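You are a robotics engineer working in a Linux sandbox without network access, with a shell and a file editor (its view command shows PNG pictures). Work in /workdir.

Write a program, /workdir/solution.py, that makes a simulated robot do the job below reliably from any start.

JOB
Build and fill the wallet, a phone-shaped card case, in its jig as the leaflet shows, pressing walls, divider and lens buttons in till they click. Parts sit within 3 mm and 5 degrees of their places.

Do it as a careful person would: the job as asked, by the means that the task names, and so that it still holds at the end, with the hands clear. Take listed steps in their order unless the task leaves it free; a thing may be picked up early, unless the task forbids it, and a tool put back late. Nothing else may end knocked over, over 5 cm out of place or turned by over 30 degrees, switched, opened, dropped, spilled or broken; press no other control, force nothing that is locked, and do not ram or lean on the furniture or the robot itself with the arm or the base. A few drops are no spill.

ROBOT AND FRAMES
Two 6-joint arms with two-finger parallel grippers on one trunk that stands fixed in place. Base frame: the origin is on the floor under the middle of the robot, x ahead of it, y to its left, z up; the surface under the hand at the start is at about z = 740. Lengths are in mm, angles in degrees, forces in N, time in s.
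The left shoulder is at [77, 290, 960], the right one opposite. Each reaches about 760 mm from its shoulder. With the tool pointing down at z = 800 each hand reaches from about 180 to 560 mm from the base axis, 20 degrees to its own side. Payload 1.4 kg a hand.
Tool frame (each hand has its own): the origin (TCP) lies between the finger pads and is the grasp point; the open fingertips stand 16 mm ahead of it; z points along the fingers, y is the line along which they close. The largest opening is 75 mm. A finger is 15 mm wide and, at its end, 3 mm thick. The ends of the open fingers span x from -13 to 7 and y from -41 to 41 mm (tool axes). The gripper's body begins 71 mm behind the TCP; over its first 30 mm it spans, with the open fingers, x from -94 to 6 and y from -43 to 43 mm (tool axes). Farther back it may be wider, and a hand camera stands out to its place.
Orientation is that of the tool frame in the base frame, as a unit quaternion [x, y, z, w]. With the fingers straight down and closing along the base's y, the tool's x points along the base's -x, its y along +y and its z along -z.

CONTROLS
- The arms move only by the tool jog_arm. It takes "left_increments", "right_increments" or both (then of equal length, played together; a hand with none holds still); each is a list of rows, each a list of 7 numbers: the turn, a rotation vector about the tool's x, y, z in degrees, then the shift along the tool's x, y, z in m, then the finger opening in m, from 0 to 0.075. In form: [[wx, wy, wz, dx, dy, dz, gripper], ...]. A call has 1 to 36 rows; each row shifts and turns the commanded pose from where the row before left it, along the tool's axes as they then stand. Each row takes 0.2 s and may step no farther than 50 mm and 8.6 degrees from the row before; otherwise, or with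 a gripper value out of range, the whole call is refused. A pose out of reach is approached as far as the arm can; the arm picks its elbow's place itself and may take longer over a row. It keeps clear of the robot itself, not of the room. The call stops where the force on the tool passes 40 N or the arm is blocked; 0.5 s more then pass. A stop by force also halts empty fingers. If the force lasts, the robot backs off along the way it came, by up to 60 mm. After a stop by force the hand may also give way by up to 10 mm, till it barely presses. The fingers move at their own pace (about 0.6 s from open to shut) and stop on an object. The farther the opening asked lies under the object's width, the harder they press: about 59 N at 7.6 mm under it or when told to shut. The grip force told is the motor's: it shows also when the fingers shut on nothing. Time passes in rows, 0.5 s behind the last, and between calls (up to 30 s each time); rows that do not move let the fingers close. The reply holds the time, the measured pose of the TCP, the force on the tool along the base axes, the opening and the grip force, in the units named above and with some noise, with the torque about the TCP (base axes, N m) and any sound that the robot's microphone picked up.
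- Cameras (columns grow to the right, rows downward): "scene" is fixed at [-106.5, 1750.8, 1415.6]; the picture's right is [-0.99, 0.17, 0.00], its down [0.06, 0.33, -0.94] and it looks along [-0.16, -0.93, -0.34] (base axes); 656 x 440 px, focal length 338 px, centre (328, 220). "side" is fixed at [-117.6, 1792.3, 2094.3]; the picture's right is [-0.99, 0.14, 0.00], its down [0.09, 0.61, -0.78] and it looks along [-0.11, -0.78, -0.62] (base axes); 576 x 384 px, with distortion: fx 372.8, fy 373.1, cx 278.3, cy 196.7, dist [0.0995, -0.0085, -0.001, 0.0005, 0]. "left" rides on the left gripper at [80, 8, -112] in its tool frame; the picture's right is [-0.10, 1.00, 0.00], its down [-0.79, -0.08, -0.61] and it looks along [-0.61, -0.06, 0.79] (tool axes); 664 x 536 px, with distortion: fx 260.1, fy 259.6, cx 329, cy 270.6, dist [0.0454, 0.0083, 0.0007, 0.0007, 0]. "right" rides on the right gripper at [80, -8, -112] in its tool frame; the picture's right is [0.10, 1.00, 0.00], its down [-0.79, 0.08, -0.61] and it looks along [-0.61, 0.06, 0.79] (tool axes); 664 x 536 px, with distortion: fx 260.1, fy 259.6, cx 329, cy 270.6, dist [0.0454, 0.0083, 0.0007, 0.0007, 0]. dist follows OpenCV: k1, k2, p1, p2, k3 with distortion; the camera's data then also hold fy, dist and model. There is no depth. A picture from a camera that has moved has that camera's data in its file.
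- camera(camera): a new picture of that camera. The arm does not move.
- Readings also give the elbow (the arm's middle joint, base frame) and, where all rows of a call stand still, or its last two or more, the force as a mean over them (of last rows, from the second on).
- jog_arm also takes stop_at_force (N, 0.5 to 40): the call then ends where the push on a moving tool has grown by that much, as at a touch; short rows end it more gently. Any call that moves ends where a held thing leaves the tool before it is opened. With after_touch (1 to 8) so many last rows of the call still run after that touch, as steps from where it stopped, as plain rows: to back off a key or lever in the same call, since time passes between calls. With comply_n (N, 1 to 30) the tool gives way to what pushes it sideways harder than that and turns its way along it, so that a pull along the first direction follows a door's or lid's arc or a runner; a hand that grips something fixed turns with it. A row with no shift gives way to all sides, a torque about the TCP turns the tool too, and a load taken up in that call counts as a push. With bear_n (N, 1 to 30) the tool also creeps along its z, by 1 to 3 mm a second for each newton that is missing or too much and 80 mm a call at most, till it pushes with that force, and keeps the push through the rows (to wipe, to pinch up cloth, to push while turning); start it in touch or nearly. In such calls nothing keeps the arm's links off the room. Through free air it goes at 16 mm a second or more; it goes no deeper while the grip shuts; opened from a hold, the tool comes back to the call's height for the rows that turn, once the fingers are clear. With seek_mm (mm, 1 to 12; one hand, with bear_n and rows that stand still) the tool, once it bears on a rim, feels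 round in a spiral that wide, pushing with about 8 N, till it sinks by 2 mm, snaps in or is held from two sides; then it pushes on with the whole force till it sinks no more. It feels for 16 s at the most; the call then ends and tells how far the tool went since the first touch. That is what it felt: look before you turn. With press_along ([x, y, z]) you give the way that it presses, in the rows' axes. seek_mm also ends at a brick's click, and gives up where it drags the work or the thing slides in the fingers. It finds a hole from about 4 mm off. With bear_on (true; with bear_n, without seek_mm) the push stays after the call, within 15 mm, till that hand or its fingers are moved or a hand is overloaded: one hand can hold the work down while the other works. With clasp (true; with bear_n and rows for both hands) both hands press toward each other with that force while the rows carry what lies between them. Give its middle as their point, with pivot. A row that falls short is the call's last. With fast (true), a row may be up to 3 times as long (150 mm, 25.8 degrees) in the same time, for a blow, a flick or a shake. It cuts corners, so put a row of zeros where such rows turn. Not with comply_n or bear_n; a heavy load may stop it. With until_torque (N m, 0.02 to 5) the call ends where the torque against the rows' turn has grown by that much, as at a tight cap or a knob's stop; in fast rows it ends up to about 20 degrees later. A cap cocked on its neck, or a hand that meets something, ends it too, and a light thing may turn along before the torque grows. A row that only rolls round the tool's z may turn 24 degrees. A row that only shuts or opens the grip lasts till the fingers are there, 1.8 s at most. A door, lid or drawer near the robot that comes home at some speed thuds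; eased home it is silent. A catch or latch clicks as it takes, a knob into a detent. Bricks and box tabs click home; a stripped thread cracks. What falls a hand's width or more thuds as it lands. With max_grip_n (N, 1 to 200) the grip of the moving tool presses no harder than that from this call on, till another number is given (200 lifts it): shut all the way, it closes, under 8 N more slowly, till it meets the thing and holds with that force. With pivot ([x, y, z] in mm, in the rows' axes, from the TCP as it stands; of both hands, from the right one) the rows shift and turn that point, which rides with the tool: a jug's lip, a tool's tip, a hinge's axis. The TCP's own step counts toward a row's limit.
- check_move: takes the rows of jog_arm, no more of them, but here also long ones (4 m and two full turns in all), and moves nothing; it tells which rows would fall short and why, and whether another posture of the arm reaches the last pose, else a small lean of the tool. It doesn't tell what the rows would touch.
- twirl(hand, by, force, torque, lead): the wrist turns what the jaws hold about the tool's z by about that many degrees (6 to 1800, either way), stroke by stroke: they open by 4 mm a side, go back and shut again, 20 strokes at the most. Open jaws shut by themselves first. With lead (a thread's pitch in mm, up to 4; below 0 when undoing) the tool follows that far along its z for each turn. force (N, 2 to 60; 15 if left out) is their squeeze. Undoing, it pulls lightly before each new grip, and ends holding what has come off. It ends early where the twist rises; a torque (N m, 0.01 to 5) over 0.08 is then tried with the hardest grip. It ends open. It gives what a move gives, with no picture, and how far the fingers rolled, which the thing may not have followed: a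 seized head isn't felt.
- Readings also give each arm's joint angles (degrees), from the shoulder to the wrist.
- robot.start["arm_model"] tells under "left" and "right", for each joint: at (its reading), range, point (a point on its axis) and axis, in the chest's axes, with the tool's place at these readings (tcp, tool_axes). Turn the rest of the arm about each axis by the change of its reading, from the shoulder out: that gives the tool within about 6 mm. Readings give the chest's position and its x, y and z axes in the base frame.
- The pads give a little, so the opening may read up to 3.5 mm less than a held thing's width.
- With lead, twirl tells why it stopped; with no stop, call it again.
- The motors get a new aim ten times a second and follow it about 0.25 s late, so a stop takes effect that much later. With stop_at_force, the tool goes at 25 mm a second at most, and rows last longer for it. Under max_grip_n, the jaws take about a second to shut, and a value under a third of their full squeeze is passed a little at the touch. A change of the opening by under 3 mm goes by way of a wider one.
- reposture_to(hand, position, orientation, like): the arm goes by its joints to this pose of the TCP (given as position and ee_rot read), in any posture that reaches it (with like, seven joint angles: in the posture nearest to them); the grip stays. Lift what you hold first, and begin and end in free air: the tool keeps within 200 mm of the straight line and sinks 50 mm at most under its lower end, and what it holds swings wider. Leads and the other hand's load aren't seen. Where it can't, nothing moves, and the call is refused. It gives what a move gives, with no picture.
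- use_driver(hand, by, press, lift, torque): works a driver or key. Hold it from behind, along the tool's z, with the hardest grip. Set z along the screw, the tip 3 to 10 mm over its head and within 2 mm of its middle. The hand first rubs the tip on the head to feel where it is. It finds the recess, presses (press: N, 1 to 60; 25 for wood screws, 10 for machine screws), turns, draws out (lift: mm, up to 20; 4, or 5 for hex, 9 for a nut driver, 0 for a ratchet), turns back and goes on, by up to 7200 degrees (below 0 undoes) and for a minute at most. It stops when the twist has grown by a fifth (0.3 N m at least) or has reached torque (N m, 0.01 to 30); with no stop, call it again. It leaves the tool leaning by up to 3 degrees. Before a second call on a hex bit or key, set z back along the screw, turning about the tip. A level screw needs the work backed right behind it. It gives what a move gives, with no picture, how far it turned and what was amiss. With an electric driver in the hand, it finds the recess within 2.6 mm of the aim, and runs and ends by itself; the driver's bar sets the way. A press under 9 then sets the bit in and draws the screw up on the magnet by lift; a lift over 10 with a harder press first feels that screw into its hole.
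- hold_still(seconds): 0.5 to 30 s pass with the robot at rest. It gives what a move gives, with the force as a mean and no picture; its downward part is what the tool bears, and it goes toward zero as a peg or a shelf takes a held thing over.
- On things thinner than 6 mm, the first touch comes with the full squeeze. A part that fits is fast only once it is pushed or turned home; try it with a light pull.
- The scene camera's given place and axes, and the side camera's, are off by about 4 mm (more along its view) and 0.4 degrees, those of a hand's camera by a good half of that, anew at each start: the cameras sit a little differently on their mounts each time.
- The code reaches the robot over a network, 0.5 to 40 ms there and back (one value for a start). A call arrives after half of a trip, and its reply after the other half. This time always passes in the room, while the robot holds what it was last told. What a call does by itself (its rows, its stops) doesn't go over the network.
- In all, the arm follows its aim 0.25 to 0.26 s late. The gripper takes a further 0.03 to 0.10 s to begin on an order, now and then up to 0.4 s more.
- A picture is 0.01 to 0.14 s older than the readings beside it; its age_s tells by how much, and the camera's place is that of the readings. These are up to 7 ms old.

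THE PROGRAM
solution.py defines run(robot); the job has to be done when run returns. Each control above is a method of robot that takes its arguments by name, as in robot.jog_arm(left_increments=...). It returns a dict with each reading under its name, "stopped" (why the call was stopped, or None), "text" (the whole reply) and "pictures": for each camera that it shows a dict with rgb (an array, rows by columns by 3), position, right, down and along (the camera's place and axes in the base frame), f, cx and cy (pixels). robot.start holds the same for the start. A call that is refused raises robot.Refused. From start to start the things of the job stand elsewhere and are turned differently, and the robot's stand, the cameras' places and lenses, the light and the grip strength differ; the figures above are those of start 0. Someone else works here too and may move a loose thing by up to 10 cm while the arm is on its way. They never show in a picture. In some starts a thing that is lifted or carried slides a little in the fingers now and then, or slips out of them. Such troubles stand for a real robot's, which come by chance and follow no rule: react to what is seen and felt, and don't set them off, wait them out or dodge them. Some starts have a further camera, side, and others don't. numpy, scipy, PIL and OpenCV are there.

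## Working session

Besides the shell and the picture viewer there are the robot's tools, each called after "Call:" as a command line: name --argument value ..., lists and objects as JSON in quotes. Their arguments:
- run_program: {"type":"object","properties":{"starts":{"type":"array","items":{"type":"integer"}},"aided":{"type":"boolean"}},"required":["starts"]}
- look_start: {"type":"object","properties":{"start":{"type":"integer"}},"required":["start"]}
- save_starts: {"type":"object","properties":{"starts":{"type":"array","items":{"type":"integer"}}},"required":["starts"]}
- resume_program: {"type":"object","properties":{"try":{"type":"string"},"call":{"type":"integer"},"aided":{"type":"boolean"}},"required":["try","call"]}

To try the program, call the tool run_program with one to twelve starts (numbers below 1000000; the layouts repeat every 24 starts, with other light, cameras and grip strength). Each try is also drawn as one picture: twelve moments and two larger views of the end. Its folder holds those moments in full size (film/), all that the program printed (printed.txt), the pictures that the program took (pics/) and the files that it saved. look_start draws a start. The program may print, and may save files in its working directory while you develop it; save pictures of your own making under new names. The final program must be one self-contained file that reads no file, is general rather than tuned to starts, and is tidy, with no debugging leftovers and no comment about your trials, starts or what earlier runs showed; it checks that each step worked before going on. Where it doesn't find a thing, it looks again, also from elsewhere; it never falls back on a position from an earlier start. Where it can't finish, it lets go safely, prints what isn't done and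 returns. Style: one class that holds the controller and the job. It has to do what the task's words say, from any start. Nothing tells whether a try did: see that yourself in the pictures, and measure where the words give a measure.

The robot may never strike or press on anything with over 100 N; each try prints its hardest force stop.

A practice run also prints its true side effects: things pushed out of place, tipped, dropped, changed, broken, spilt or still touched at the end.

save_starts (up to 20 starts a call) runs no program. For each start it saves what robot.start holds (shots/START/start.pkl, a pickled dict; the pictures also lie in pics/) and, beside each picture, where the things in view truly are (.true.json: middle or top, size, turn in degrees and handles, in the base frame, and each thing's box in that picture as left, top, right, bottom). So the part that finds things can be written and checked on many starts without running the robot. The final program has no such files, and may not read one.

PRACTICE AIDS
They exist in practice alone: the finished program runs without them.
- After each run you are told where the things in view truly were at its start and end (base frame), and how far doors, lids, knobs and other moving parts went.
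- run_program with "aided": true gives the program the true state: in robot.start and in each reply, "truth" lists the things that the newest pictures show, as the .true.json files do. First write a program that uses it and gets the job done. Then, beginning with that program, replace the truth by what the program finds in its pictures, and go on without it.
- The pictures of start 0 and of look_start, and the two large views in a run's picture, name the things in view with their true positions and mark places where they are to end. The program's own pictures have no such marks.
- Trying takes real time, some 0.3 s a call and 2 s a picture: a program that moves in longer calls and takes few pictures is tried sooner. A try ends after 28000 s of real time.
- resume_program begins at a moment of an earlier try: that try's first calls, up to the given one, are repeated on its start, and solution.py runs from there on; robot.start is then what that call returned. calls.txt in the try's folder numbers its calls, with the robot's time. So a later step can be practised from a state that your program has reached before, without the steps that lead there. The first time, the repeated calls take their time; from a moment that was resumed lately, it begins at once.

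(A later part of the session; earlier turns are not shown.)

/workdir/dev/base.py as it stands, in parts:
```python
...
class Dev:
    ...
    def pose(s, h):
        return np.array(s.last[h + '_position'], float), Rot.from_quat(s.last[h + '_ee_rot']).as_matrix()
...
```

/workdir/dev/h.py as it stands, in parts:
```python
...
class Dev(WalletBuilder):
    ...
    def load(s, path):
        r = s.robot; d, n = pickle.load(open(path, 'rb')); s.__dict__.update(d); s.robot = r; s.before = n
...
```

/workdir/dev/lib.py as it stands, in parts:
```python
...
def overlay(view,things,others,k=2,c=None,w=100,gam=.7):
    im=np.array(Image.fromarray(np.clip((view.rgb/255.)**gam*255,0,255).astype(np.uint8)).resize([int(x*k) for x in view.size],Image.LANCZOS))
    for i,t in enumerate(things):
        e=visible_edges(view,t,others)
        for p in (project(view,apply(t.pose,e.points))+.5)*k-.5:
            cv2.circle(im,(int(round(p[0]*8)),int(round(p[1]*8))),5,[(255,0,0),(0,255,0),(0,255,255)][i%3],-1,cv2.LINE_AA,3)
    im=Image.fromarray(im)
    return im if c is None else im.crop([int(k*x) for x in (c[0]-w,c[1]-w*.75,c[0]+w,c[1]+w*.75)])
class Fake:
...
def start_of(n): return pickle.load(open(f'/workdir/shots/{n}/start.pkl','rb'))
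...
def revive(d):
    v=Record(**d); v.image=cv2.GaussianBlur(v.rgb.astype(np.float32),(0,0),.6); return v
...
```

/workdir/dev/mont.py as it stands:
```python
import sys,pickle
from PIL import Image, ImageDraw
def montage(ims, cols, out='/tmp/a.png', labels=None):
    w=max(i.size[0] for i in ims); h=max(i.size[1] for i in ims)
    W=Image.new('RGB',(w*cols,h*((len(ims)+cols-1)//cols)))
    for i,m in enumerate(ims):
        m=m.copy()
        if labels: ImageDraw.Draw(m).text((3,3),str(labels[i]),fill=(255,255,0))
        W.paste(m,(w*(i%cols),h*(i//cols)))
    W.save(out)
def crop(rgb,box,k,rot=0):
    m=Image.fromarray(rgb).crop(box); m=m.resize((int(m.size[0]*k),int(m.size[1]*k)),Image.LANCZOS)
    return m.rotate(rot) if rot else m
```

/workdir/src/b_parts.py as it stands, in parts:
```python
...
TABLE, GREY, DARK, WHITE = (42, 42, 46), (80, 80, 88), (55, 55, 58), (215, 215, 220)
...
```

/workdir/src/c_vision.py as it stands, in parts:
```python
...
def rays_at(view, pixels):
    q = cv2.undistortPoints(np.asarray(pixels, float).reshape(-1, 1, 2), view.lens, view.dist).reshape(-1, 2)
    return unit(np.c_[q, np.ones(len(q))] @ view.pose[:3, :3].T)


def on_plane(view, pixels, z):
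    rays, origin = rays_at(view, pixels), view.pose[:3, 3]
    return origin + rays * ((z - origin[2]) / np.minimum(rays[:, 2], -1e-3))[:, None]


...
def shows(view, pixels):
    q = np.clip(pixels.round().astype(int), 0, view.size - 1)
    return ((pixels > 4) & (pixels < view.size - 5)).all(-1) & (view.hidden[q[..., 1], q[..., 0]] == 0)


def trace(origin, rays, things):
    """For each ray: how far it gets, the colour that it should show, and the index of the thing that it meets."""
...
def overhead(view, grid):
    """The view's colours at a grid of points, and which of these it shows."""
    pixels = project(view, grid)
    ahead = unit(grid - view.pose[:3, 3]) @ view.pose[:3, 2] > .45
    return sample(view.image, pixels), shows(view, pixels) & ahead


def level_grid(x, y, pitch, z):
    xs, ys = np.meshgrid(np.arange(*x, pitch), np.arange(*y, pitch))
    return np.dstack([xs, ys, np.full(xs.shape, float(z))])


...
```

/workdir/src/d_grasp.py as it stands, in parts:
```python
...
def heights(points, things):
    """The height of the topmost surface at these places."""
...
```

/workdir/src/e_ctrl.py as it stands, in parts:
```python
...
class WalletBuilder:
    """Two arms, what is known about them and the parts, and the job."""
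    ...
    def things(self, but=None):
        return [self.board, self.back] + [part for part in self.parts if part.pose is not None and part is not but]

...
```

Call:
run_program --starts '[0,1,2,4,6,7,8,9,11,12,15,23]' --aided true

```text
start 0: the program ran to its end; ended at 141 s after 67 calls; force stops 0; side effects: none; picture: runs/019_start0/film.png
truly, at the start (base frame, mm): sim pocket insert middle [609.0, 55.0, 759.0], turned 0.0 degrees; red sim card middle [437.0, 110.0, 756.0], turned -90.0 degrees; green sim card middle [437.0, 55.0, 756.0], turned -90.0 degrees; orange eject pin middle [437.0, -2.0, 757.0], turned -90.0 degrees; yellow travel card middle [433.0, -195.0, 756.0], turned -90.0 degrees; purple travel card middle [513.0, -195.0, 756.0], turned -90.0 degrees; blue wallet cover middle [605.0, -148.0, 761.0], turned -90.0 degrees; long wall strip middle [405.0, 284.0, 754.0], turned -141.0 degrees; long wall strip middle [543.0, -10.0, 757.0], turned 52.0 degrees; white end wall middle [486.0, 387.0, 750.0], turned 121.0 degrees; grey end wall middle [597.0, 148.0, 754.0], turned -73.0 degrees; divider strip middle [411.0, 195.0, 754.0], turned -36.0 degrees; black lens button middle [325.0, -185.0, 745.0], turned 103.0 degrees; black lens button middle [352.0, -83.0, 745.0], turned 85.0 degrees; slotted wallet back middle [525.0, 55.0, 751.0], turned -90.0 degrees; wallet parts board middle [525.0, 55.0, 748.0], turned -90.0 degrees
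truly, at the end (base frame, mm): sim pocket insert middle [609.0, 55.0, 759.0], turned 0.0 degrees; red sim card middle [437.0, 110.0, 756.0], turned -90.0 degrees; green sim card middle [437.0, 55.0, 756.0], turned -90.0 degrees; orange eject pin middle [437.0, -2.0, 757.0], turned -90.0 degrees; yellow travel card middle [433.0, -195.0, 756.0], turned -90.0 degrees; purple travel card middle [513.0, -195.0, 756.0], turned -90.0 degrees; blue wallet cover middle [605.0, -148.0, 761.0], turned -90.0 degrees; long wall strip middle [405.0, 284.0, 754.0], turned -141.0 degrees; long wall strip middle [543.0, -10.0, 757.0], turned 52.0 degrees; white end wall middle [486.0, 387.0, 750.0], turned 121.0 degrees; grey end wall middle [597.0, 148.0, 754.0], turned -73.0 degrees; divider strip middle [411.0, 195.0, 754.0], turned -36.0 degrees; black lens button middle [325.0, -185.0, 745.0], turned 103.0 degrees; black lens button middle [352.0, -83.0, 745.0], turned 85.0 degrees; slotted wallet back middle [525.0, 55.0, 751.0], turned -90.0 degrees
calls 67 real 262 s in calls 253 s

start 1: the program ran to its end; ended at 145 s after 67 calls; force stops 0; side effects: none; picture: runs/019_start1/film.png
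truly, at the start (base frame, mm): sim pocket insert middle [509.0, -95.0, 759.0], turned 0.0 degrees; red sim card middle [337.0, -40.0, 756.0], turned -90.0 degrees; green sim card middle [337.0, -95.0, 756.0], turned -90.0 degrees; orange eject pin middle [337.0, -153.0, 757.0], turned -90.0 degrees; yellow travel card middle [333.0, -345.0, 756.0], turned -90.0 degrees; purple travel card middle [413.0, -345.0, 756.0], turned -90.0 degrees; blue wallet cover middle [505.0, -298.0, 761.0], turned -90.0 degrees; long wall strip middle [451.0, -127.0, 759.0], turned -76.0 degrees; long wall strip middle [465.0, 21.0, 754.0], turned -91.0 degrees; white end wall middle [540.0, 150.0, 755.0], turned 132.0 degrees; grey end wall middle [547.0, -21.0, 753.0], turned 97.0 degrees; divider strip middle [404.0, 38.0, 753.0], turned 54.0 degrees; black lens button middle [404.0, -191.0, 754.0], turned -107.0 degrees; black lens button middle [352.0, -270.0, 754.0], turned -46.0 degrees; slotted wallet back middle [425.0, -95.0, 751.0], turned -90.0 degrees; wallet parts board middle [425.0, -95.0, 748.0], turned -90.0 degrees
truly, at the end (base frame, mm): sim pocket insert middle [509.0, -95.0, 759.0], turned 0.0 degrees; red sim card middle [337.0, -40.0, 756.0], turned -90.0 degrees; green sim card middle [337.0, -95.0, 756.0], turned -90.0 degrees; orange eject pin middle [337.0, -153.0, 757.0], turned -90.0 degrees; yellow travel card middle [333.0, -345.0, 756.0], turned -90.0 degrees; purple travel card middle [413.0, -345.0, 756.0], turned -90.0 degrees; blue wallet cover middle [505.0, -298.0, 761.0], turned -90.0 degrees; long wall strip middle [451.0, -127.0, 759.0], turned -76.0 degrees; long wall strip middle [465.0, 21.0, 754.0], turned -91.0 degrees; white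 end wall middle [540.0, 150.0, 755.0], turned 132.0 degrees; grey end wall middle [547.0, -21.0, 753.0], turned 97.0 degrees; divider strip middle [404.0, 38.0, 753.0], turned 54.0 degrees; black lens button middle [404.0, -191.0, 754.0], turned -107.0 degrees; black lens button middle [352.0, -270.0, 754.0], turned -46.0 degrees; wallet parts board middle [425.0, -95.0, 748.0], turned -90.0 degrees; slotted wallet back middle [425.0, -95.0, 751.0], turned -90.0 degrees
calls 67 real 255 s in calls 248 s

start 2: the program ran to its end; ended at 165 s after 67 calls; force stops 0; side effects: none; picture: runs/019_start2/film.png
truly, at the start (base frame, mm): sim pocket insert middle [609.0, -95.0, 759.0], turned 0.0 degrees; red sim card middle [437.0, -40.0, 756.0], turned -90.0 degrees; green sim card middle [437.0, -95.0, 756.0], turned -90.0 degrees; orange eject pin middle [437.0, -153.0, 757.0], turned -90.0 degrees; yellow travel card middle [433.0, -345.0, 756.0], turned -90.0 degrees; purple travel card middle [513.0, -345.0, 756.0], turned -90.0 degrees; blue wallet cover middle [605.0, -298.0, 761.0], turned -90.0 degrees; long wall strip middle [435.0, 91.0, 758.0], turned 76.0 degrees; long wall strip middle [494.0, 242.0, 750.0], turned 51.0 degrees; white end wall middle [579.0, 146.0, 755.0], turned -179.0 degrees; grey end wall middle [353.0, -80.0, 744.0], turned 45.0 degrees; divider strip middle [659.0, -165.0, 749.0], turned -180.0 degrees; black lens button middle [481.0, -147.0, 755.0], turned -99.0 degrees; black lens button middle [607.0, 33.0, 754.0], turned 171.0 degrees; slotted wallet back middle [525.0, -95.0, 751.0], turned -90.0 degrees; wallet parts board middle [525.0, -95.0, 748.0], turned -90.0 degrees
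truly, at the end (base frame, mm): sim pocket insert middle [609.0, -95.0, 759.0], turned 0.0 degrees; red sim card middle [437.0, -40.0, 756.0], turned -90.0 degrees; green sim card middle [437.0, -95.0, 756.0], turned -90.0 degrees; orange eject pin middle [437.0, -153.0, 757.0], turned -90.0 degrees; yellow travel card middle [433.0, -345.0, 756.0], turned -90.0 degrees; purple travel card middle [513.0, -345.0, 756.0], turned -90.0 degrees; blue wallet cover middle [605.0, -298.0, 761.0], turned -90.0 degrees; long wall strip middle [435.0, 91.0, 758.0], turned 76.0 degrees; long wall strip middle [494.0, 242.0, 750.0], turned 51.0 degrees; white end wall middle [579.0, 146.0, 755.0], turned -179.0 degrees; grey end wall middle [353.0, -80.0, 744.0], turned 45.0 degrees; divider strip middle [659.0, -165.0, 749.0], turned -180.0 degrees; black lens button middle [481.0, -147.0, 755.0], turned -99.0 degrees; black lens button middle [607.0, 33.0, 754.0], turned 171.0 degrees; wallet parts board middle [525.0, -95.0, 748.0], turned -90.0 degrees; slotted wallet back middle [525.0, -95.0, 751.0], turned -90.0 degrees
calls 67 real 306 s in calls 273 s

start 4: the program ran to its end; ended at 138 s after 66 calls; force stops 0; side effects: none; picture: runs/019_start4/film.png
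truly, at the start (base frame, mm): sim pocket insert middle [609.0, -95.0, 759.0], turned 0.0 degrees; red sim card middle [437.0, -40.0, 756.0], turned -90.0 degrees; green sim card middle [437.0, -95.0, 756.0], turned -90.0 degrees; orange eject pin middle [437.0, -153.0, 757.0], turned -90.0 degrees; yellow travel card middle [433.0, -345.0, 756.0], turned -90.0 degrees; purple travel card middle [513.0, -345.0, 756.0], turned -90.0 degrees; blue wallet cover middle [605.0, -298.0, 761.0], turned -90.0 degrees; long wall strip middle [412.0, 41.0, 753.0], turned -167.0 degrees; long wall strip middle [363.0, -62.0, 750.0], turned -165.0 degrees; white end wall middle [544.0, 134.0, 757.0], turned -145.0 degrees; grey end wall middle [575.0, 226.0, 751.0], turned -169.0 degrees; black lens button middle [457.0, -461.0, 745.0], turned 114.0 degrees; black lens button middle [673.0, 19.0, 745.0], turned 76.0 degrees; wallet parts board middle [525.0, -95.0, 748.0], turned -90.0 degrees; slotted wallet back middle [525.0, -95.0, 751.0], turned -90.0 degrees
truly, at the end (base frame, mm): sim pocket insert middle [609.0, -95.0, 759.0], turned 0.0 degrees; red sim card middle [437.0, -40.0, 756.0], turned -90.0 degrees; green sim card middle [437.0, -95.0, 756.0], turned -90.0 degrees; orange eject pin middle [437.0, -153.0, 757.0], turned -90.0 degrees; yellow travel card middle [433.0, -345.0, 756.0], turned -90.0 degrees; purple travel card middle [513.0, -345.0, 756.0], turned -90.0 degrees; blue wallet cover middle [605.0, -298.0, 761.0], turned -90.0 degrees; long wall strip middle [412.0, 41.0, 753.0], turned -167.0 degrees; long wall strip middle [363.0, -62.0, 750.0], turned -165.0 degrees; white end wall middle [544.0, 134.0, 757.0], turned -145.0 degrees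; grey end wall middle [575.0, 226.0, 751.0], turned -169.0 degrees; divider strip middle [560.0, -125.0, 758.0], turned 15.0 degrees; black lens button middle [457.0, -461.0, 745.0], turned 114.0 degrees; black lens button middle [673.0, 19.0, 745.0], turned 76.0 degrees; wallet parts board middle [525.0, -95.0, 748.0], turned -90.0 degrees; slotted wallet back middle [525.0, -95.0, 751.0], turned -90.0 degrees
calls 66 real 268 s in calls 257 s

start 6: the program ran to its end; ended at 138 s after 67 calls; force stops 0; side effects: none; picture: runs/019_start6/film.png
truly, at the start (base frame, mm): sim pocket insert middle [509.0, 105.0, 759.0], turned 0.0 degrees; red sim card middle [337.0, 160.0, 756.0], turned -90.0 degrees; green sim card middle [337.0, 105.0, 756.0], turned -90.0 degrees; orange eject pin middle [337.0, 47.0, 757.0], turned -90.0 degrees; yellow travel card middle [333.0, -145.0, 756.0], turned -90.0 degrees; purple travel card middle [413.0, -145.0, 756.0], turned -90.0 degrees; blue wallet cover middle [505.0, -98.0, 761.0], turned -90.0 degrees; long wall strip middle [469.0, 138.0, 754.0], turned 97.0 degrees; long wall strip middle [330.0, 423.0, 751.0], turned -132.0 degrees; white end wall middle [548.0, 333.0, 752.0], turned -138.0 degrees; grey end wall middle [437.0, 342.0, 757.0], turned 179.0 degrees; divider strip middle [533.0, 407.0, 753.0], turned 83.0 degrees; black lens button middle [279.0, -260.0, 745.0], turned 1.0 degrees; black lens button middle [277.0, 130.0, 745.0], turned -110.0 degrees; slotted wallet back middle [425.0, 105.0, 751.0], turned -90.0 degrees; wallet parts board middle [425.0, 105.0, 748.0], turned -90.0 degrees
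truly, at the end (base frame, mm): sim pocket insert middle [509.0, 105.0, 759.0], turned 0.0 degrees; red sim card middle [337.0, 160.0, 756.0], turned -90.0 degrees; green sim card middle [337.0, 105.0, 756.0], turned -90.0 degrees; orange eject pin middle [337.0, 47.0, 757.0], turned -90.0 degrees; yellow travel card middle [333.0, -145.0, 756.0], turned -90.0 degrees; purple travel card middle [413.0, -145.0, 756.0], turned -90.0 degrees; blue wallet cover middle [505.0, -98.0, 761.0], turned -90.0 degrees; long wall strip middle [469.0, 138.0, 754.0], turned 97.0 degrees; long wall strip middle [330.0, 423.0, 751.0], turned -132.0 degrees; white end wall middle [548.0, 333.0, 752.0], turned -138.0 degrees; grey end wall middle [437.0, 342.0, 757.0], turned 179.0 degrees; black lens button middle [279.0, -260.0, 745.0], turned 1.0 degrees; black lens button middle [277.0, 130.0, 745.0], turned -110.0 degrees; slotted wallet back middle [425.0, 105.0, 751.0], turned -90.0 degrees; wallet parts board middle [425.0, 105.0, 748.0], turned -90.0 degrees
calls 67 real 209 s in calls 202 s

start 7: the program ran to its end; ended at 132 s after 66 calls; force stops 0; side effects: none; picture: runs/019_start7/film.png
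truly, at the start (base frame, mm): sim pocket insert middle [559.0, -45.0, 759.0], turned 0.0 degrees; red sim card middle [387.0, 10.0, 756.0], turned -90.0 degrees; green sim card middle [387.0, -45.0, 756.0], turned -90.0 degrees; orange eject pin middle [387.0, -103.0, 757.0], turned -90.0 degrees; yellow travel card middle [383.0, -295.0, 756.0], turned -90.0 degrees; purple travel card middle [463.0, -295.0, 756.0], turned -90.0 degrees; blue wallet cover middle [555.0, -248.0, 761.0], turned -90.0 degrees; long wall strip middle [487.0, 46.0, 756.0], turned -170.0 degrees; long wall strip middle [363.0, 57.0, 753.0], turned -171.0 degrees; white end wall middle [533.0, 245.0, 753.0], turned 94.0 degrees; grey end wall middle [468.0, 156.0, 757.0], turned -118.0 degrees; divider strip middle [443.0, 261.0, 753.0], turned -90.0 degrees; black lens button middle [637.0, -338.0, 745.0], turned -137.0 degrees; black lens button middle [398.0, 101.0, 754.0], turned 147.0 degrees; slotted wallet back middle [475.0, -45.0, 751.0], turned -90.0 degrees; wallet parts board middle [475.0, -45.0, 748.0], turned -90.0 degrees
truly, at the end (base frame, mm): sim pocket insert middle [559.0, -45.0, 759.0], turned 0.0 degrees; red sim card middle [387.0, 10.0, 756.0], turned -90.0 degrees; green sim card middle [387.0, -45.0, 756.0], turned -90.0 degrees; orange eject pin middle [387.0, -103.0, 757.0], turned -90.0 degrees; yellow travel card middle [383.0, -295.0, 756.0], turned -90.0 degrees; purple travel card middle [463.0, -295.0, 756.0], turned -90.0 degrees; blue wallet cover middle [555.0, -248.0, 761.0], turned -90.0 degrees; long wall strip middle [487.0, 46.0, 756.0], turned -170.0 degrees; long wall strip middle [363.0, 57.0, 753.0], turned -171.0 degrees; white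 end wall middle [533.0, 245.0, 753.0], turned 94.0 degrees; grey end wall middle [468.0, 156.0, 757.0], turned -118.0 degrees; divider strip middle [443.0, 261.0, 753.0], turned -90.0 degrees; black lens button middle [637.0, -338.0, 745.0], turned -137.0 degrees; black lens button middle [398.0, 101.0, 754.0], turned 147.0 degrees; wallet parts board middle [475.0, -45.0, 748.0], turned -90.0 degrees; slotted wallet back middle [475.0, -45.0, 751.0], turned -90.0 degrees
calls 66 real 236 s in calls 230 s

start 8: the program ran to its end; ended at 139 s after 66 calls; force stops 0; side effects: none; picture: runs/019_start8/film.png
truly, at the start (base frame, mm): sim pocket insert middle [609.0, 55.0, 759.0], turned 0.0 degrees; red sim card middle [437.0, 110.0, 756.0], turned -90.0 degrees; green sim card middle [437.0, 55.0, 756.0], turned -90.0 degrees; orange eject pin middle [437.0, -3.0, 757.0], turned -90.0 degrees; yellow travel card middle [433.0, -195.0, 756.0], turned -90.0 degrees; purple travel card middle [513.0, -195.0, 756.0], turned -90.0 degrees; blue wallet cover middle [605.0, -148.0, 761.0], turned -90.0 degrees; long wall strip middle [663.0, 96.0, 745.0], turned 88.0 degrees; long wall strip middle [550.0, 187.0, 755.0], turned -97.0 degrees; white end wall middle [347.0, 41.0, 744.0], turned 27.0 degrees; grey end wall middle [590.0, 336.0, 755.0], turned -47.0 degrees; divider strip middle [390.0, 174.0, 750.0], turned 116.0 degrees; black lens button middle [393.0, -83.0, 748.0], turned 134.0 degrees; black lens button middle [453.0, 204.0, 754.0], turned 92.0 degrees; slotted wallet back middle [525.0, 55.0, 751.0], turned -90.0 degrees; wallet parts board middle [525.0, 55.0, 748.0], turned -90.0 degrees
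truly, at the end (base frame, mm): sim pocket insert middle [609.0, 55.0, 759.0], turned 0.0 degrees; red sim card middle [437.0, 110.0, 756.0], turned -90.0 degrees; green sim card middle [437.0, 55.0, 756.0], turned -90.0 degrees; orange eject pin middle [437.0, -3.0, 757.0], turned -90.0 degrees; yellow travel card middle [433.0, -195.0, 756.0], turned -90.0 degrees; purple travel card middle [513.0, -195.0, 756.0], turned -90.0 degrees; blue wallet cover middle [605.0, -148.0, 761.0], turned -90.0 degrees; long wall strip middle [663.0, 96.0, 745.0], turned 88.0 degrees; long wall strip middle [550.0, 187.0, 755.0], turned -97.0 degrees; white end wall middle [347.0, 41.0, 744.0], turned 27.0 degrees; grey end wall middle [590.0, 336.0, 755.0], turned -47.0 degrees; divider strip middle [390.0, 174.0, 750.0], turned 116.0 degrees; black lens button middle [393.0, -83.0, 748.0], turned 134.0 degrees; black lens button middle [453.0, 204.0, 754.0], turned 92.0 degrees; slotted wallet back middle [525.0, 55.0, 751.0], turned -90.0 degrees
calls 66 real 248 s in calls 241 s

start 9: the program ran to its end; ended at 154 s after 66 calls; force stops 0; side effects: none; picture: runs/019_start9/film.png
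truly, at the start (base frame, mm): sim pocket insert middle [609.0, 5.0, 759.0], turned 0.0 degrees; red sim card middle [437.0, 60.0, 756.0], turned -90.0 degrees; green sim card middle [437.0, 5.0, 756.0], turned -90.0 degrees; orange eject pin middle [437.0, -53.0, 757.0], turned -90.0 degrees; yellow travel card middle [433.0, -245.0, 756.0], turned -90.0 degrees; purple travel card middle [513.0, -245.0, 756.0], turned -90.0 degrees; blue wallet cover middle [605.0, -198.0, 761.0], turned -90.0 degrees; long wall strip middle [390.0, 103.0, 751.0], turned -117.0 degrees; long wall strip middle [429.0, 344.0, 750.0], turned 83.0 degrees; white end wall middle [503.0, 50.0, 758.0], turned 166.0 degrees; grey end wall middle [638.0, 275.0, 753.0], turned -95.0 degrees; divider strip middle [552.0, -58.0, 757.0], turned 40.0 degrees; black lens button middle [327.0, -260.0, 745.0], turned 85.0 degrees; black lens button middle [335.0, -179.0, 745.0], turned -85.0 degrees; slotted wallet back middle [525.0, 5.0, 751.0], turned -90.0 degrees; wallet parts board middle [525.0, 5.0, 748.0], turned -90.0 degrees
truly, at the end (base frame, mm): sim pocket insert middle [609.0, 5.0, 759.0], turned 0.0 degrees; red sim card middle [437.0, 60.0, 756.0], turned -90.0 degrees; green sim card middle [437.0, 5.0, 756.0], turned -90.0 degrees; orange eject pin middle [437.0, -53.0, 757.0], turned -90.0 degrees; yellow travel card middle [433.0, -245.0, 756.0], turned -90.0 degrees; purple travel card middle [513.0, -245.0, 756.0], turned -90.0 degrees; blue wallet cover middle [605.0, -198.0, 761.0], turned -90.0 degrees; long wall strip middle [390.0, 103.0, 751.0], turned -117.0 degrees; long wall strip middle [429.0, 344.0, 750.0], turned 83.0 degrees; white end wall middle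 [503.0, 50.0, 758.0], turned 166.0 degrees; grey end wall middle [638.0, 275.0, 753.0], turned -95.0 degrees; divider strip middle [552.0, -58.0, 757.0], turned 40.0 degrees; black lens button middle [327.0, -260.0, 745.0], turned 85.0 degrees; black lens button middle [335.0, -179.0, 745.0], turned -85.0 degrees
calls 66 real 274 s in calls 252 s

start 11: the program ran to its end; ended at 144 s after 67 calls; force stops 0; side effects: none; picture: runs/019_start11/film.png
truly, at the start (base frame, mm): sim pocket insert middle [559.0, 55.0, 759.0], turned 0.0 degrees; red sim card middle [387.0, 110.0, 756.0], turned -90.0 degrees; green sim card middle [387.0, 55.0, 756.0], turned -90.0 degrees; orange eject pin middle [387.0, -3.0, 757.0], turned -90.0 degrees; yellow travel card middle [383.0, -195.0, 756.0], turned -90.0 degrees; purple travel card middle [463.0, -195.0, 756.0], turned -90.0 degrees; blue wallet cover middle [555.0, -148.0, 761.0], turned -90.0 degrees; long wall strip middle [580.0, 299.0, 751.0], turned 98.0 degrees; long wall strip middle [422.0, -37.0, 751.0], turned 92.0 degrees; white end wall middle [342.0, 356.0, 748.0], turned -146.0 degrees; grey end wall middle [447.0, 377.0, 750.0], turned -154.0 degrees; divider strip middle [298.0, 145.0, 744.0], turned -140.0 degrees; black lens button middle [560.0, 136.0, 754.0], turned -169.0 degrees; black lens button middle [607.0, 2.0, 748.0], turned -162.0 degrees; slotted wallet back middle [475.0, 55.0, 751.0], turned -90.0 degrees; wallet parts board middle [475.0, 55.0, 748.0], turned -90.0 degrees
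truly, at the end (base frame, mm): sim pocket insert middle [559.0, 55.0, 759.0], turned 0.0 degrees; red sim card middle [387.0, 110.0, 756.0], turned -90.0 degrees; green sim card middle [387.0, 55.0, 756.0], turned -90.0 degrees; orange eject pin middle [387.0, -3.0, 757.0], turned -90.0 degrees; yellow travel card middle [383.0, -195.0, 756.0], turned -90.0 degrees; purple travel card middle [463.0, -195.0, 756.0], turned -90.0 degrees; blue wallet cover middle [555.0, -148.0, 761.0], turned -90.0 degrees; long wall strip middle [580.0, 299.0, 751.0], turned 98.0 degrees; long wall strip middle [422.0, -37.0, 751.0], turned 92.0 degrees; white end wall middle [342.0, 356.0, 748.0], turned -146.0 degrees; grey end wall middle [447.0, 377.0, 750.0], turned -154.0 degrees; divider strip middle [298.0, 145.0, 744.0], turned -140.0 degrees; black lens button middle [560.0, 136.0, 754.0], turned -169.0 degrees; black lens button middle [607.0, 2.0, 748.0], turned -162.0 degrees; slotted wallet back middle [475.0, 55.0, 751.0], turned -90.0 degrees; wallet parts board middle [475.0, 55.0, 748.0], turned -90.0 degrees
calls 67 real 212 s in calls 205 s

start 12: the program ran to its end; ended at 144 s after 66 calls; force stops 0; side effects: none; picture: runs/019_start12/film.png
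truly, at the start (base frame, mm): sim pocket insert middle [559.0, 5.0, 759.0], turned 0.0 degrees; red sim card middle [387.0, 60.0, 756.0], turned -90.0 degrees; green sim card middle [387.0, 5.0, 756.0], turned -90.0 degrees; orange eject pin middle [387.0, -53.0, 757.0], turned -90.0 degrees; yellow travel card middle [383.0, -245.0, 756.0], turned -90.0 degrees; purple travel card middle [463.0, -245.0, 756.0], turned -90.0 degrees; blue wallet cover middle [555.0, -198.0, 761.0], turned -90.0 degrees; long wall strip middle [543.0, 301.0, 753.0], turned -95.0 degrees; long wall strip middle [471.0, 311.0, 752.0], turned 90.0 degrees; white end wall middle [290.0, 195.0, 744.0], turned -33.0 degrees; grey end wall middle [530.0, 94.0, 755.0], turned 126.0 degrees; divider strip middle [372.0, 154.0, 751.0], turned 110.0 degrees; black lens button middle [314.0, -12.0, 745.0], turned -149.0 degrees; black lens button middle [466.0, -61.0, 756.0], turned -42.0 degrees; slotted wallet back middle [475.0, 5.0, 751.0], turned -90.0 degrees; wallet parts board middle [475.0, 5.0, 748.0], turned -90.0 degrees
truly, at the end (base frame, mm): sim pocket insert middle [559.0, 5.0, 759.0], turned 0.0 degrees; red sim card middle [387.0, 60.0, 756.0], turned -90.0 degrees; green sim card middle [387.0, 5.0, 756.0], turned -90.0 degrees; orange eject pin middle [387.0, -53.0, 757.0], turned -90.0 degrees; yellow travel card middle [383.0, -245.0, 756.0], turned -90.0 degrees; purple travel card middle [463.0, -245.0, 756.0], turned -90.0 degrees; blue wallet cover middle [555.0, -198.0, 761.0], turned -90.0 degrees; long wall strip middle [543.0, 301.0, 753.0], turned -95.0 degrees; long wall strip middle [471.0, 311.0, 752.0], turned 90.0 degrees; white end wall middle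 [290.0, 195.0, 744.0], turned -33.0 degrees; grey end wall middle [530.0, 94.0, 755.0], turned 126.0 degrees; divider strip middle [372.0, 154.0, 751.0], turned 110.0 degrees; black lens button middle [314.0, -12.0, 745.0], turned -149.0 degrees; black lens button middle [466.0, -61.0, 756.0], turned -42.0 degrees
calls 66 real 216 s in calls 209 s

start 15: the program ran to its end; ended at 124 s after 65 calls; force stops 0; side effects: none; picture: runs/019_start15/film.png
truly, at the start (base frame, mm): sim pocket insert middle [459.0, -95.0, 759.0], turned 0.0 degrees; red sim card middle [287.0, -40.0, 756.0], turned -90.0 degrees; green sim card middle [287.0, -95.0, 756.0], turned -90.0 degrees; orange eject pin middle [287.0, -153.0, 757.0], turned -90.0 degrees; yellow travel card middle [283.0, -345.0, 756.0], turned -90.0 degrees; purple travel card middle [363.0, -345.0, 756.0], turned -90.0 degrees; blue wallet cover middle [455.0, -298.0, 761.0], turned -90.0 degrees; long wall strip middle [468.0, 19.0, 754.0], turned -114.0 degrees; long wall strip middle [340.0, 71.0, 757.0], turned -34.0 degrees; white end wall middle [197.0, -117.0, 744.0], turned 161.0 degrees; grey end wall middle [238.0, 23.0, 749.0], turned -58.0 degrees; divider strip middle [400.0, -53.0, 758.0], turned 124.0 degrees; black lens button middle [317.0, -94.0, 754.0], turned -3.0 degrees; black lens button middle [507.0, -76.0, 747.0], turned -37.0 degrees; slotted wallet back middle [375.0, -95.0, 751.0], turned -90.0 degrees; wallet parts board middle [375.0, -95.0, 748.0], turned -90.0 degrees
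truly, at the end (base frame, mm): sim pocket insert middle [459.0, -95.0, 759.0], turned 0.0 degrees; red sim card middle [287.0, -40.0, 756.0], turned -90.0 degrees; green sim card middle [287.0, -95.0, 756.0], turned -90.0 degrees; orange eject pin middle [287.0, -153.0, 757.0], turned -90.0 degrees; yellow travel card middle [283.0, -345.0, 756.0], turned -90.0 degrees; purple travel card middle [363.0, -345.0, 756.0], turned -90.0 degrees; blue wallet cover middle [455.0, -298.0, 761.0], turned -90.0 degrees; long wall strip middle [468.0, 19.0, 754.0], turned -114.0 degrees; long wall strip middle [340.0, 71.0, 757.0], turned -34.0 degrees; white end wall middle [197.0, -117.0, 744.0], turned 161.0 degrees; grey end wall middle [238.0, 23.0, 749.0], turned -58.0 degrees; divider strip middle [400.0, -53.0, 758.0], turned 124.0 degrees; black lens button middle [317.0, -94.0, 754.0], turned -3.0 degrees; black lens button middle [507.0, -76.0, 747.0], turned -37.0 degrees; wallet parts board middle [375.0, -95.0, 748.0], turned -90.0 degrees; slotted wallet back middle [375.0, -95.0, 751.0], turned -90.0 degrees
calls 65 real 243 s in calls 237 s

start 23: the program ran to its end; ended at 132 s after 65 calls; force stops 0; side effects: none; picture: runs/019_start23/film.png
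truly, at the start (base frame, mm): sim pocket insert middle [459.0, 55.0, 759.0], turned 0.0 degrees; red sim card middle [287.0, 110.0, 756.0], turned -90.0 degrees; green sim card middle [287.0, 55.0, 756.0], turned -90.0 degrees; orange eject pin middle [287.0, -3.0, 757.0], turned -90.0 degrees; yellow travel card middle [283.0, -195.0, 756.0], turned -90.0 degrees; purple travel card middle [363.0, -195.0, 756.0], turned -90.0 degrees; blue wallet cover middle [455.0, -148.0, 761.0], turned -90.0 degrees; long wall strip middle [403.0, 119.0, 757.0], turned 21.0 degrees; long wall strip middle [454.0, 308.0, 757.0], turned 143.0 degrees; white end wall middle [193.0, 50.0, 744.0], turned -32.0 degrees; grey end wall middle [354.0, 348.0, 755.0], turned -38.0 degrees; divider strip middle [526.0, 162.0, 744.0], turned 177.0 degrees; black lens button middle [233.0, -56.0, 748.0], turned 74.0 degrees; black lens button middle [297.0, 158.0, 754.0], turned -170.0 degrees; slotted wallet back middle [375.0, 55.0, 751.0], turned -90.0 degrees; wallet parts board middle [375.0, 55.0, 748.0], turned -90.0 degrees
truly, at the end (base frame, mm): sim pocket insert middle [459.0, 55.0, 759.0], turned 0.0 degrees; red sim card middle [287.0, 110.0, 756.0], turned -90.0 degrees; green sim card middle [287.0, 55.0, 756.0], turned -90.0 degrees; orange eject pin middle [287.0, -3.0, 757.0], turned -90.0 degrees; yellow travel card middle [283.0, -195.0, 756.0], turned -90.0 degrees; purple travel card middle [363.0, -195.0, 756.0], turned -90.0 degrees; blue wallet cover middle [455.0, -148.0, 761.0], turned -90.0 degrees; long wall strip middle [403.0, 119.0, 757.0], turned 21.0 degrees; long wall strip middle [454.0, 308.0, 757.0], turned 143.0 degrees; white end wall middle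 [193.0, 50.0, 744.0], turned -32.0 degrees; grey end wall middle [354.0, 348.0, 755.0], turned -38.0 degrees; divider strip middle [526.0, 162.0, 744.0], turned 177.0 degrees; black lens button middle [233.0, -56.0, 748.0], turned 74.0 degrees; black lens button middle [297.0, 158.0, 754.0], turned -170.0 degrees; slotted wallet back middle [375.0, 55.0, 751.0], turned -90.0 degrees; wallet parts board middle [375.0, 55.0, 748.0], turned -90.0 degrees
calls 65 real 204 s in calls 197 s
```

```bash
cd /workdir && cat >> dev/lib.py <<'E'
def unpack(d):
    d=dict(d); d['rgb']=cv2.imdecode(d.pop('png'),1); d['hidden']=cv2.imdecode(d.pop('hid'),0); return revive(d)
SURVEYS=[0,1,2,4,6,7,8,9,11,12,15,23]
def survey_of(n):
    D=pickle.load(open(glob.glob(f'/workdir/runs/*_start{n}/survey.pkl')[-1],'rb'))
    w=WalletBuilder(Fake(start_of(n))); w.errors[:3]=D['board']
    D['views']=[unpack(v) for v in D['survey']]; D['first']=[unpack(v) for v in D['first']]
    return w,D
E
cat > /tmp/v.py <<'E'
exec(open('/workdir/dev/lib.py').read())
ims=[]
for n in SURVEYS:
    w,D=survey_of(n); print(n,' '.join('%.2f'%v.trust for v in D['first']+D['views']),len(D['loose']),' '.join('%.2f'%v['trust'] for t in D['loose'] for v in t['views']))
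    if n not in (0,1,4,6,9,12): continue
    grid=level_grid((-440,440),(-250,260),1.25,745); grid[...,2]=heights(grid.reshape(-1,3),w.things()).reshape(grid.shape[:2])+4
    S=[]
    for v in D['views']:
        c,s=overhead(v,grid); c[~s]=np.nan; S.append(c)
    m=np.nan_to_num(np.nanmedian(S,0))
    ims.append(Image.fromarray(((np.clip(m[::-1],0,255)/255)**.75*255).astype(np.uint8)))
montage(ims,2)
E
python3 -W ignore /tmp/v.py
```

```text
0 0.62 0.71 0.84 0.85 0.82 0.84 0.73 0.78 0.79 0.71 7 0.76 0.83 0.71 0.65 0.91 0.86 0.74 0.83 0.72 0.69 0.67 0.63 0.63 0.63
1 0.82 0.66 0.87 0.75 0.67 0.71 0.83 0.83 0.88 0.81 7 0.87 0.83 0.69 0.83 0.69 0.65 0.81 0.70 0.73 0.72 0.84 0.79 0.77 0.85
2 0.14 0.24 0.14 0.20 0.13 0.14 0.12 0.18 0.14 0.13 8 0.18 0.23 0.11 0.14 0.13 0.21 0.17 0.19 0.13 0.18 0.13 0.13 0.12 0.15 0.16 0.16
4 0.80 0.26 0.82 0.75 0.77 0.83 0.79 0.84 0.83 0.81 7 0.72 0.66 0.76 0.77 0.72 0.73 0.71 0.80 0.75 0.77 0.69 0.78 0.82 0.83
6 0.80 0.76 0.77 0.74 0.62 0.76 0.78 0.82 0.93 0.80 7 0.79 0.76 0.83 0.78 0.69 0.68 0.76 0.78 0.75 0.81 0.71 0.94 0.78 0.79
7 0.66 0.65 0.79 0.83 0.74 0.78 0.76 0.74 0.75 0.73 7 0.78 0.76 0.73 0.66 0.68 0.79 0.69 0.64 0.77 0.76 0.88 0.65 0.73 0.65
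8 0.66 0.71 0.77 0.82 0.78 0.76 0.71 0.75 0.75 0.76 7 0.83 0.79 0.77 0.83 0.74 0.73 0.76 0.79 0.75 0.75 0.71 0.75 0.76 0.78
9 0.69 0.19 0.15 0.26 0.27 0.12 0.72 0.78 0.80 0.74 7 0.72 0.61 0.49 0.27 0.75 0.72 0.36 0.39 0.74 0.70 0.68 0.69 0.68 0.66
11 0.76 0.69 0.74 0.82 0.76 0.75 0.79 0.82 0.83 0.80 7 0.70 0.75 0.81 0.74 0.85 0.71 0.89 0.82 0.69 0.74 0.80 0.82 0.87 0.74
12 0.80 0.75 0.83 0.86 0.67 0.84 0.81 0.85 0.94 0.83 7 0.74 0.86 0.88 0.87 0.67 0.81 0.80 0.84 0.73 0.75 0.80 0.75 0.80 0.77
15 0.81 0.73 0.86 0.72 0.68 0.72 0.80 0.84 0.91 0.79 7 0.80 0.79 0.85 0.70 0.77 0.73 0.71 0.72 0.86 0.80 0.83 0.78 0.80 0.80
23 0.77 0.81 0.85 0.83 0.77 0.86 0.83 0.78 0.87 0.78 7 0.84 0.81 0.80 0.77 0.80 0.66 0.86 0.78 0.80 0.80 0.76 0.74 0.83 0.78
```

View /tmp/a.png

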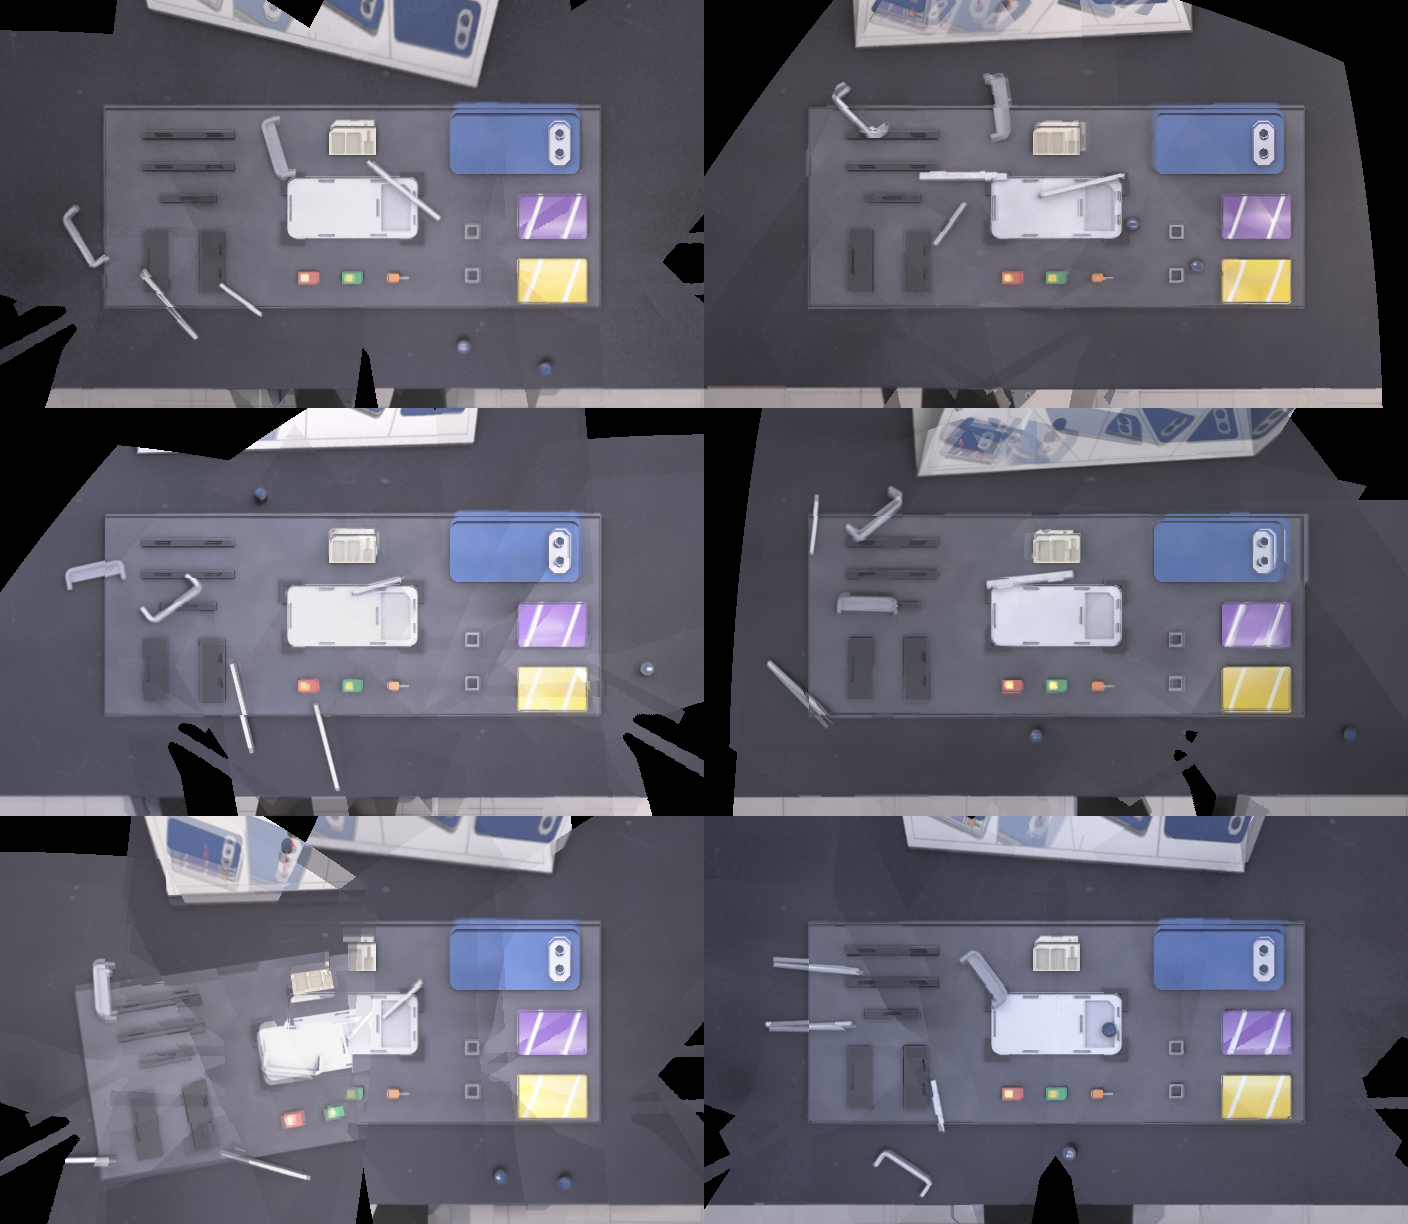

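```bash
cd /workdir && cat > /tmp/v.py <<'E'
exec(open('/workdir/dev/lib.py').read())
ims=[]
for n,i in ((2,0),(2,1),(9,1),(4,1)):
    w,D=survey_of(n); v=D['first'][i]; print(n,D['board'],D['B'][:2,3])
    ims.append(overlay(v,w.things(),w.things(),1))
montage(ims,2)
E
python3 -W ignore /tmp/v.py
```

```text
2 [ 492.76 -349.44 -174.  ] [525. -95.]
2 [ 492.76 -349.44 -174.  ] [525. -95.]
9 [534.96 -25.12 -93.56] [525.   5.]
4 [527.64 -69.86 -87.18] [525. -95.]
```

View /tmp/a.png

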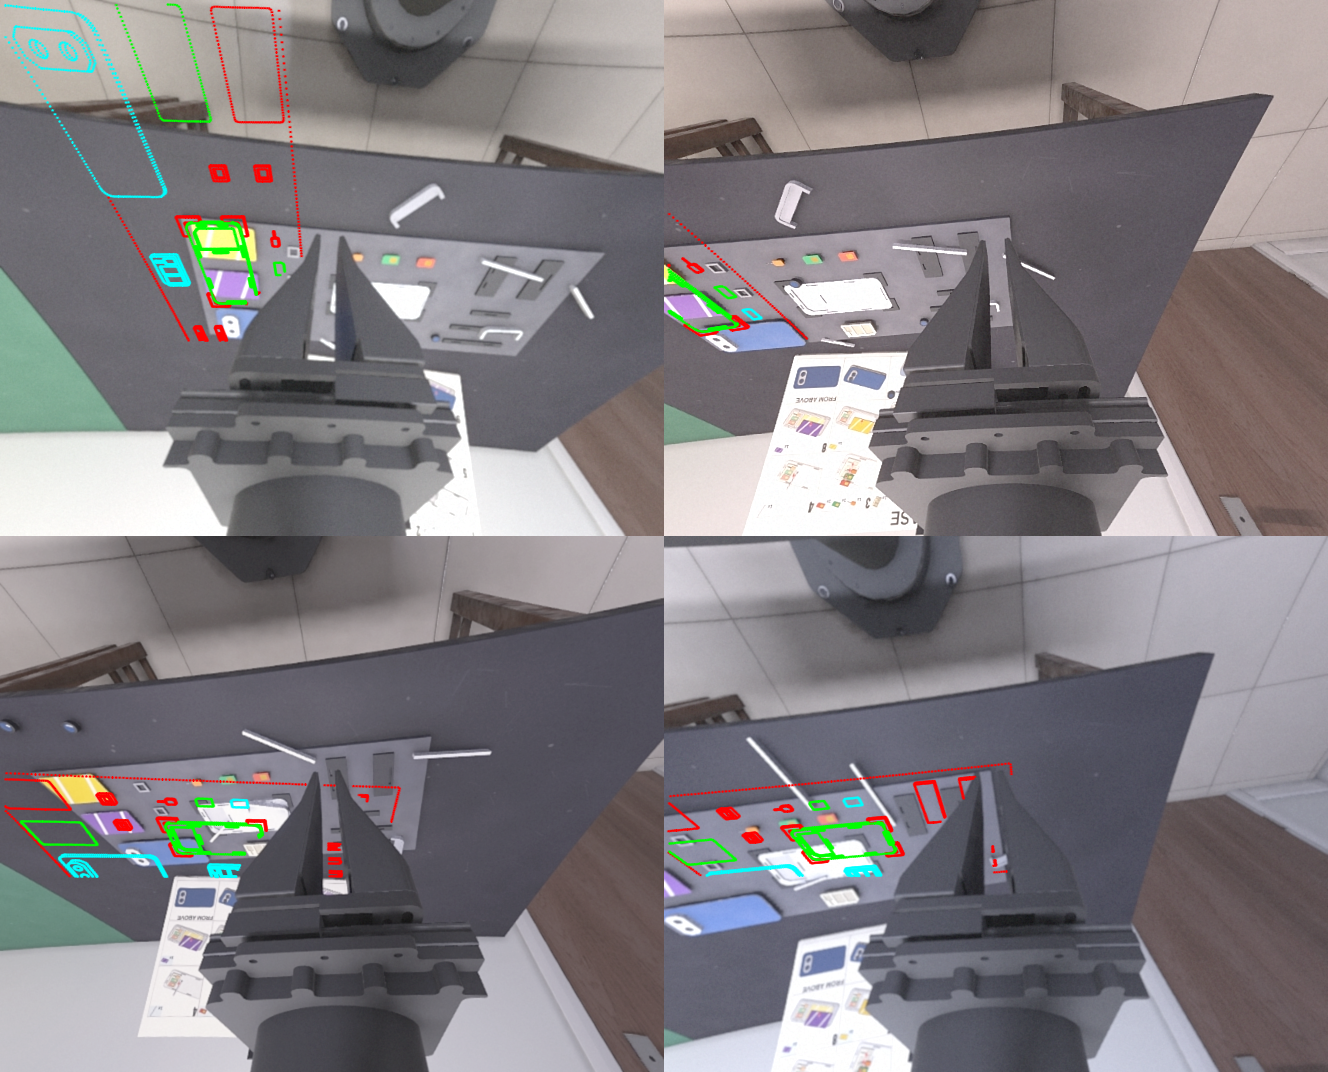

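```bash
cd /workdir && cat > /tmp/v.py <<'E'
exec(open('/workdir/dev/lib.py').read())
import collections
R=collections.defaultdict(list)
for n in [0,1,4,6,7,8,11,12,15,23]:
    w,D=survey_of(n); row=collections.defaultdict(list)
    for v in D['views'][::2]:
        px=np.dstack(np.meshgrid(np.arange(0,664,2.),np.arange(0,400,2.))).reshape(-1,2); px=px[shows(v,px)]
        t0=time.time(); rays=rays_at(v,px); d,c,who=trace(v.pose[:3,3],rays,w.things()); t=time.time()-t0
        p=on_plane(v,px,740); ok=(np.abs(p[:,0])<400)&(p[:,1]>-210)&(p[:,1]<140)
        obs=v.image[px[:,1].astype(int),px[:,0].astype(int)]
        keys,idx=np.unique(c.round(),axis=0,return_inverse=True); idx=idx.ravel()
        m={tuple(k.astype(int)):np.median(obs[(idx==i)&ok],0) for i,k in enumerate(keys) if ((idx==i)&ok).sum()>25}
        g=m[GREY]; row['g'].append(g.round())
        for k in m: R[k].append(m[k]/g*np.array(GREY))
    print(n,*row['g'],'%.2f'%t)
for k in R:
    if len(R[k])>8: print([int(x) for x in k],len(R[k]),np.percentile(R[k],10,0).round(),np.median(R[k],0).round(),np.percentile(R[k],90,0).round())
E
python3 -W ignore /tmp/v.py
```

```text
0 [85. 84. 96.] [80. 80. 91.] [ 90.  88. 102.] [ 93.  90. 104.] 0.10
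1 [ 90.  87. 101.] [75. 72. 83.] [83. 81. 93.] [80. 77. 88.] 0.10
4 [ 98.  97. 115.] [ 95.  96. 115.] [100.  99. 117.] [111. 110. 130.] 0.10
6 [ 85.  86. 100.] [71. 72. 84.] [81. 82. 95.] [65. 66. 77.] 0.08
7 [84. 81. 96.] [83. 81. 95.] [83. 84. 99.] [69. 69. 82.] 0.09
8 [88. 84. 99.] [70. 67. 79.] [ 82.  83. 101.] [79. 81. 97.] 0.09
11 [89. 84. 95.] [75. 71. 80.] [85. 80. 91.] [82. 77. 88.] 0.09
12 [ 82.  85. 107.] [ 79.  82. 102.] [ 79.  82. 103.] [ 80.  83. 104.] 0.10
15 [110. 105. 115.] [103.  94.  99.] [104. 100. 108.] [108. 104. 114.] 0.10
23 [102.  98. 111.] [106. 103. 117.] [ 96.  92. 105.] [83. 81. 92.] 0.08
[30, 30, 32] 28 [34. 34. 37.] [39. 39. 43.] [50. 50. 54.]
[42, 42, 46] 40 [43. 42. 47.] [48. 47. 53.] [52. 51. 57.]
[50, 140, 80] 20 [ 71. 111.  81.] [ 86. 139.  97.] [ 91. 151. 109.]
[55, 55, 58] 31 [53. 53. 58.] [57. 58. 62.] [60. 60. 65.]
[80, 80, 88] 40 [80. 80. 88.] [80. 80. 88.] [80. 80. 88.]
[118, 107, 88] 18 [79. 77. 71.] [96. 94. 91.] [114. 111. 107.]
[118, 118, 121] 18 [114. 116. 122.] [129. 131. 137.] [138. 140. 144.]
[135, 135, 140] 20 [119. 119. 128.] [128. 129. 137.] [135. 137. 145.]
[160, 142, 112] 20 [159. 155. 139.] [168. 162. 146.] [183. 177. 159.]
[185, 60, 50] 17 [156.  76.  64.] [171.  90.  77.] [191. 108.  99.]
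[215, 195, 160] 21 [184. 182. 167.] [206. 204. 186.] [231. 230. 209.]
[215, 215, 220] 21 [182. 185. 185.] [197. 201. 203.] [208. 210. 209.]
[50, 80, 140] 20 [ 70.  90. 134.] [ 75.  95. 144.] [ 80. 103. 156.]
[115, 60, 155] 20 [ 94.  67. 130.] [139. 118. 167.] [169. 154. 190.]
[125, 125, 130] 16 [115. 115. 121.] [121. 122. 128.] [132. 133. 139.]
[175, 175, 180] 19 [157. 158. 162.] [166. 167. 175.] [179. 180. 188.]
[220, 175, 50] 20 [177. 162.  67.] [208. 180.  85.] [231. 205. 129.]
[225, 110, 45] 14 [180. 112.  68.] [193. 126.  80.] [215. 139.  96.]
[28, 44, 77] 13 [56. 62. 80.] [63. 68. 87.] [68. 74. 96.]
[94, 94, 98] 12 [74. 81. 99.] [ 85.  88. 105.] [100. 103. 116.]
[170, 170, 178] 16 [173. 174. 175.] [188. 191. 199.] [205. 208. 213.]
[69, 69, 72] 12 [52. 53. 60.] [59. 58. 64.] [72. 72. 79.]
```

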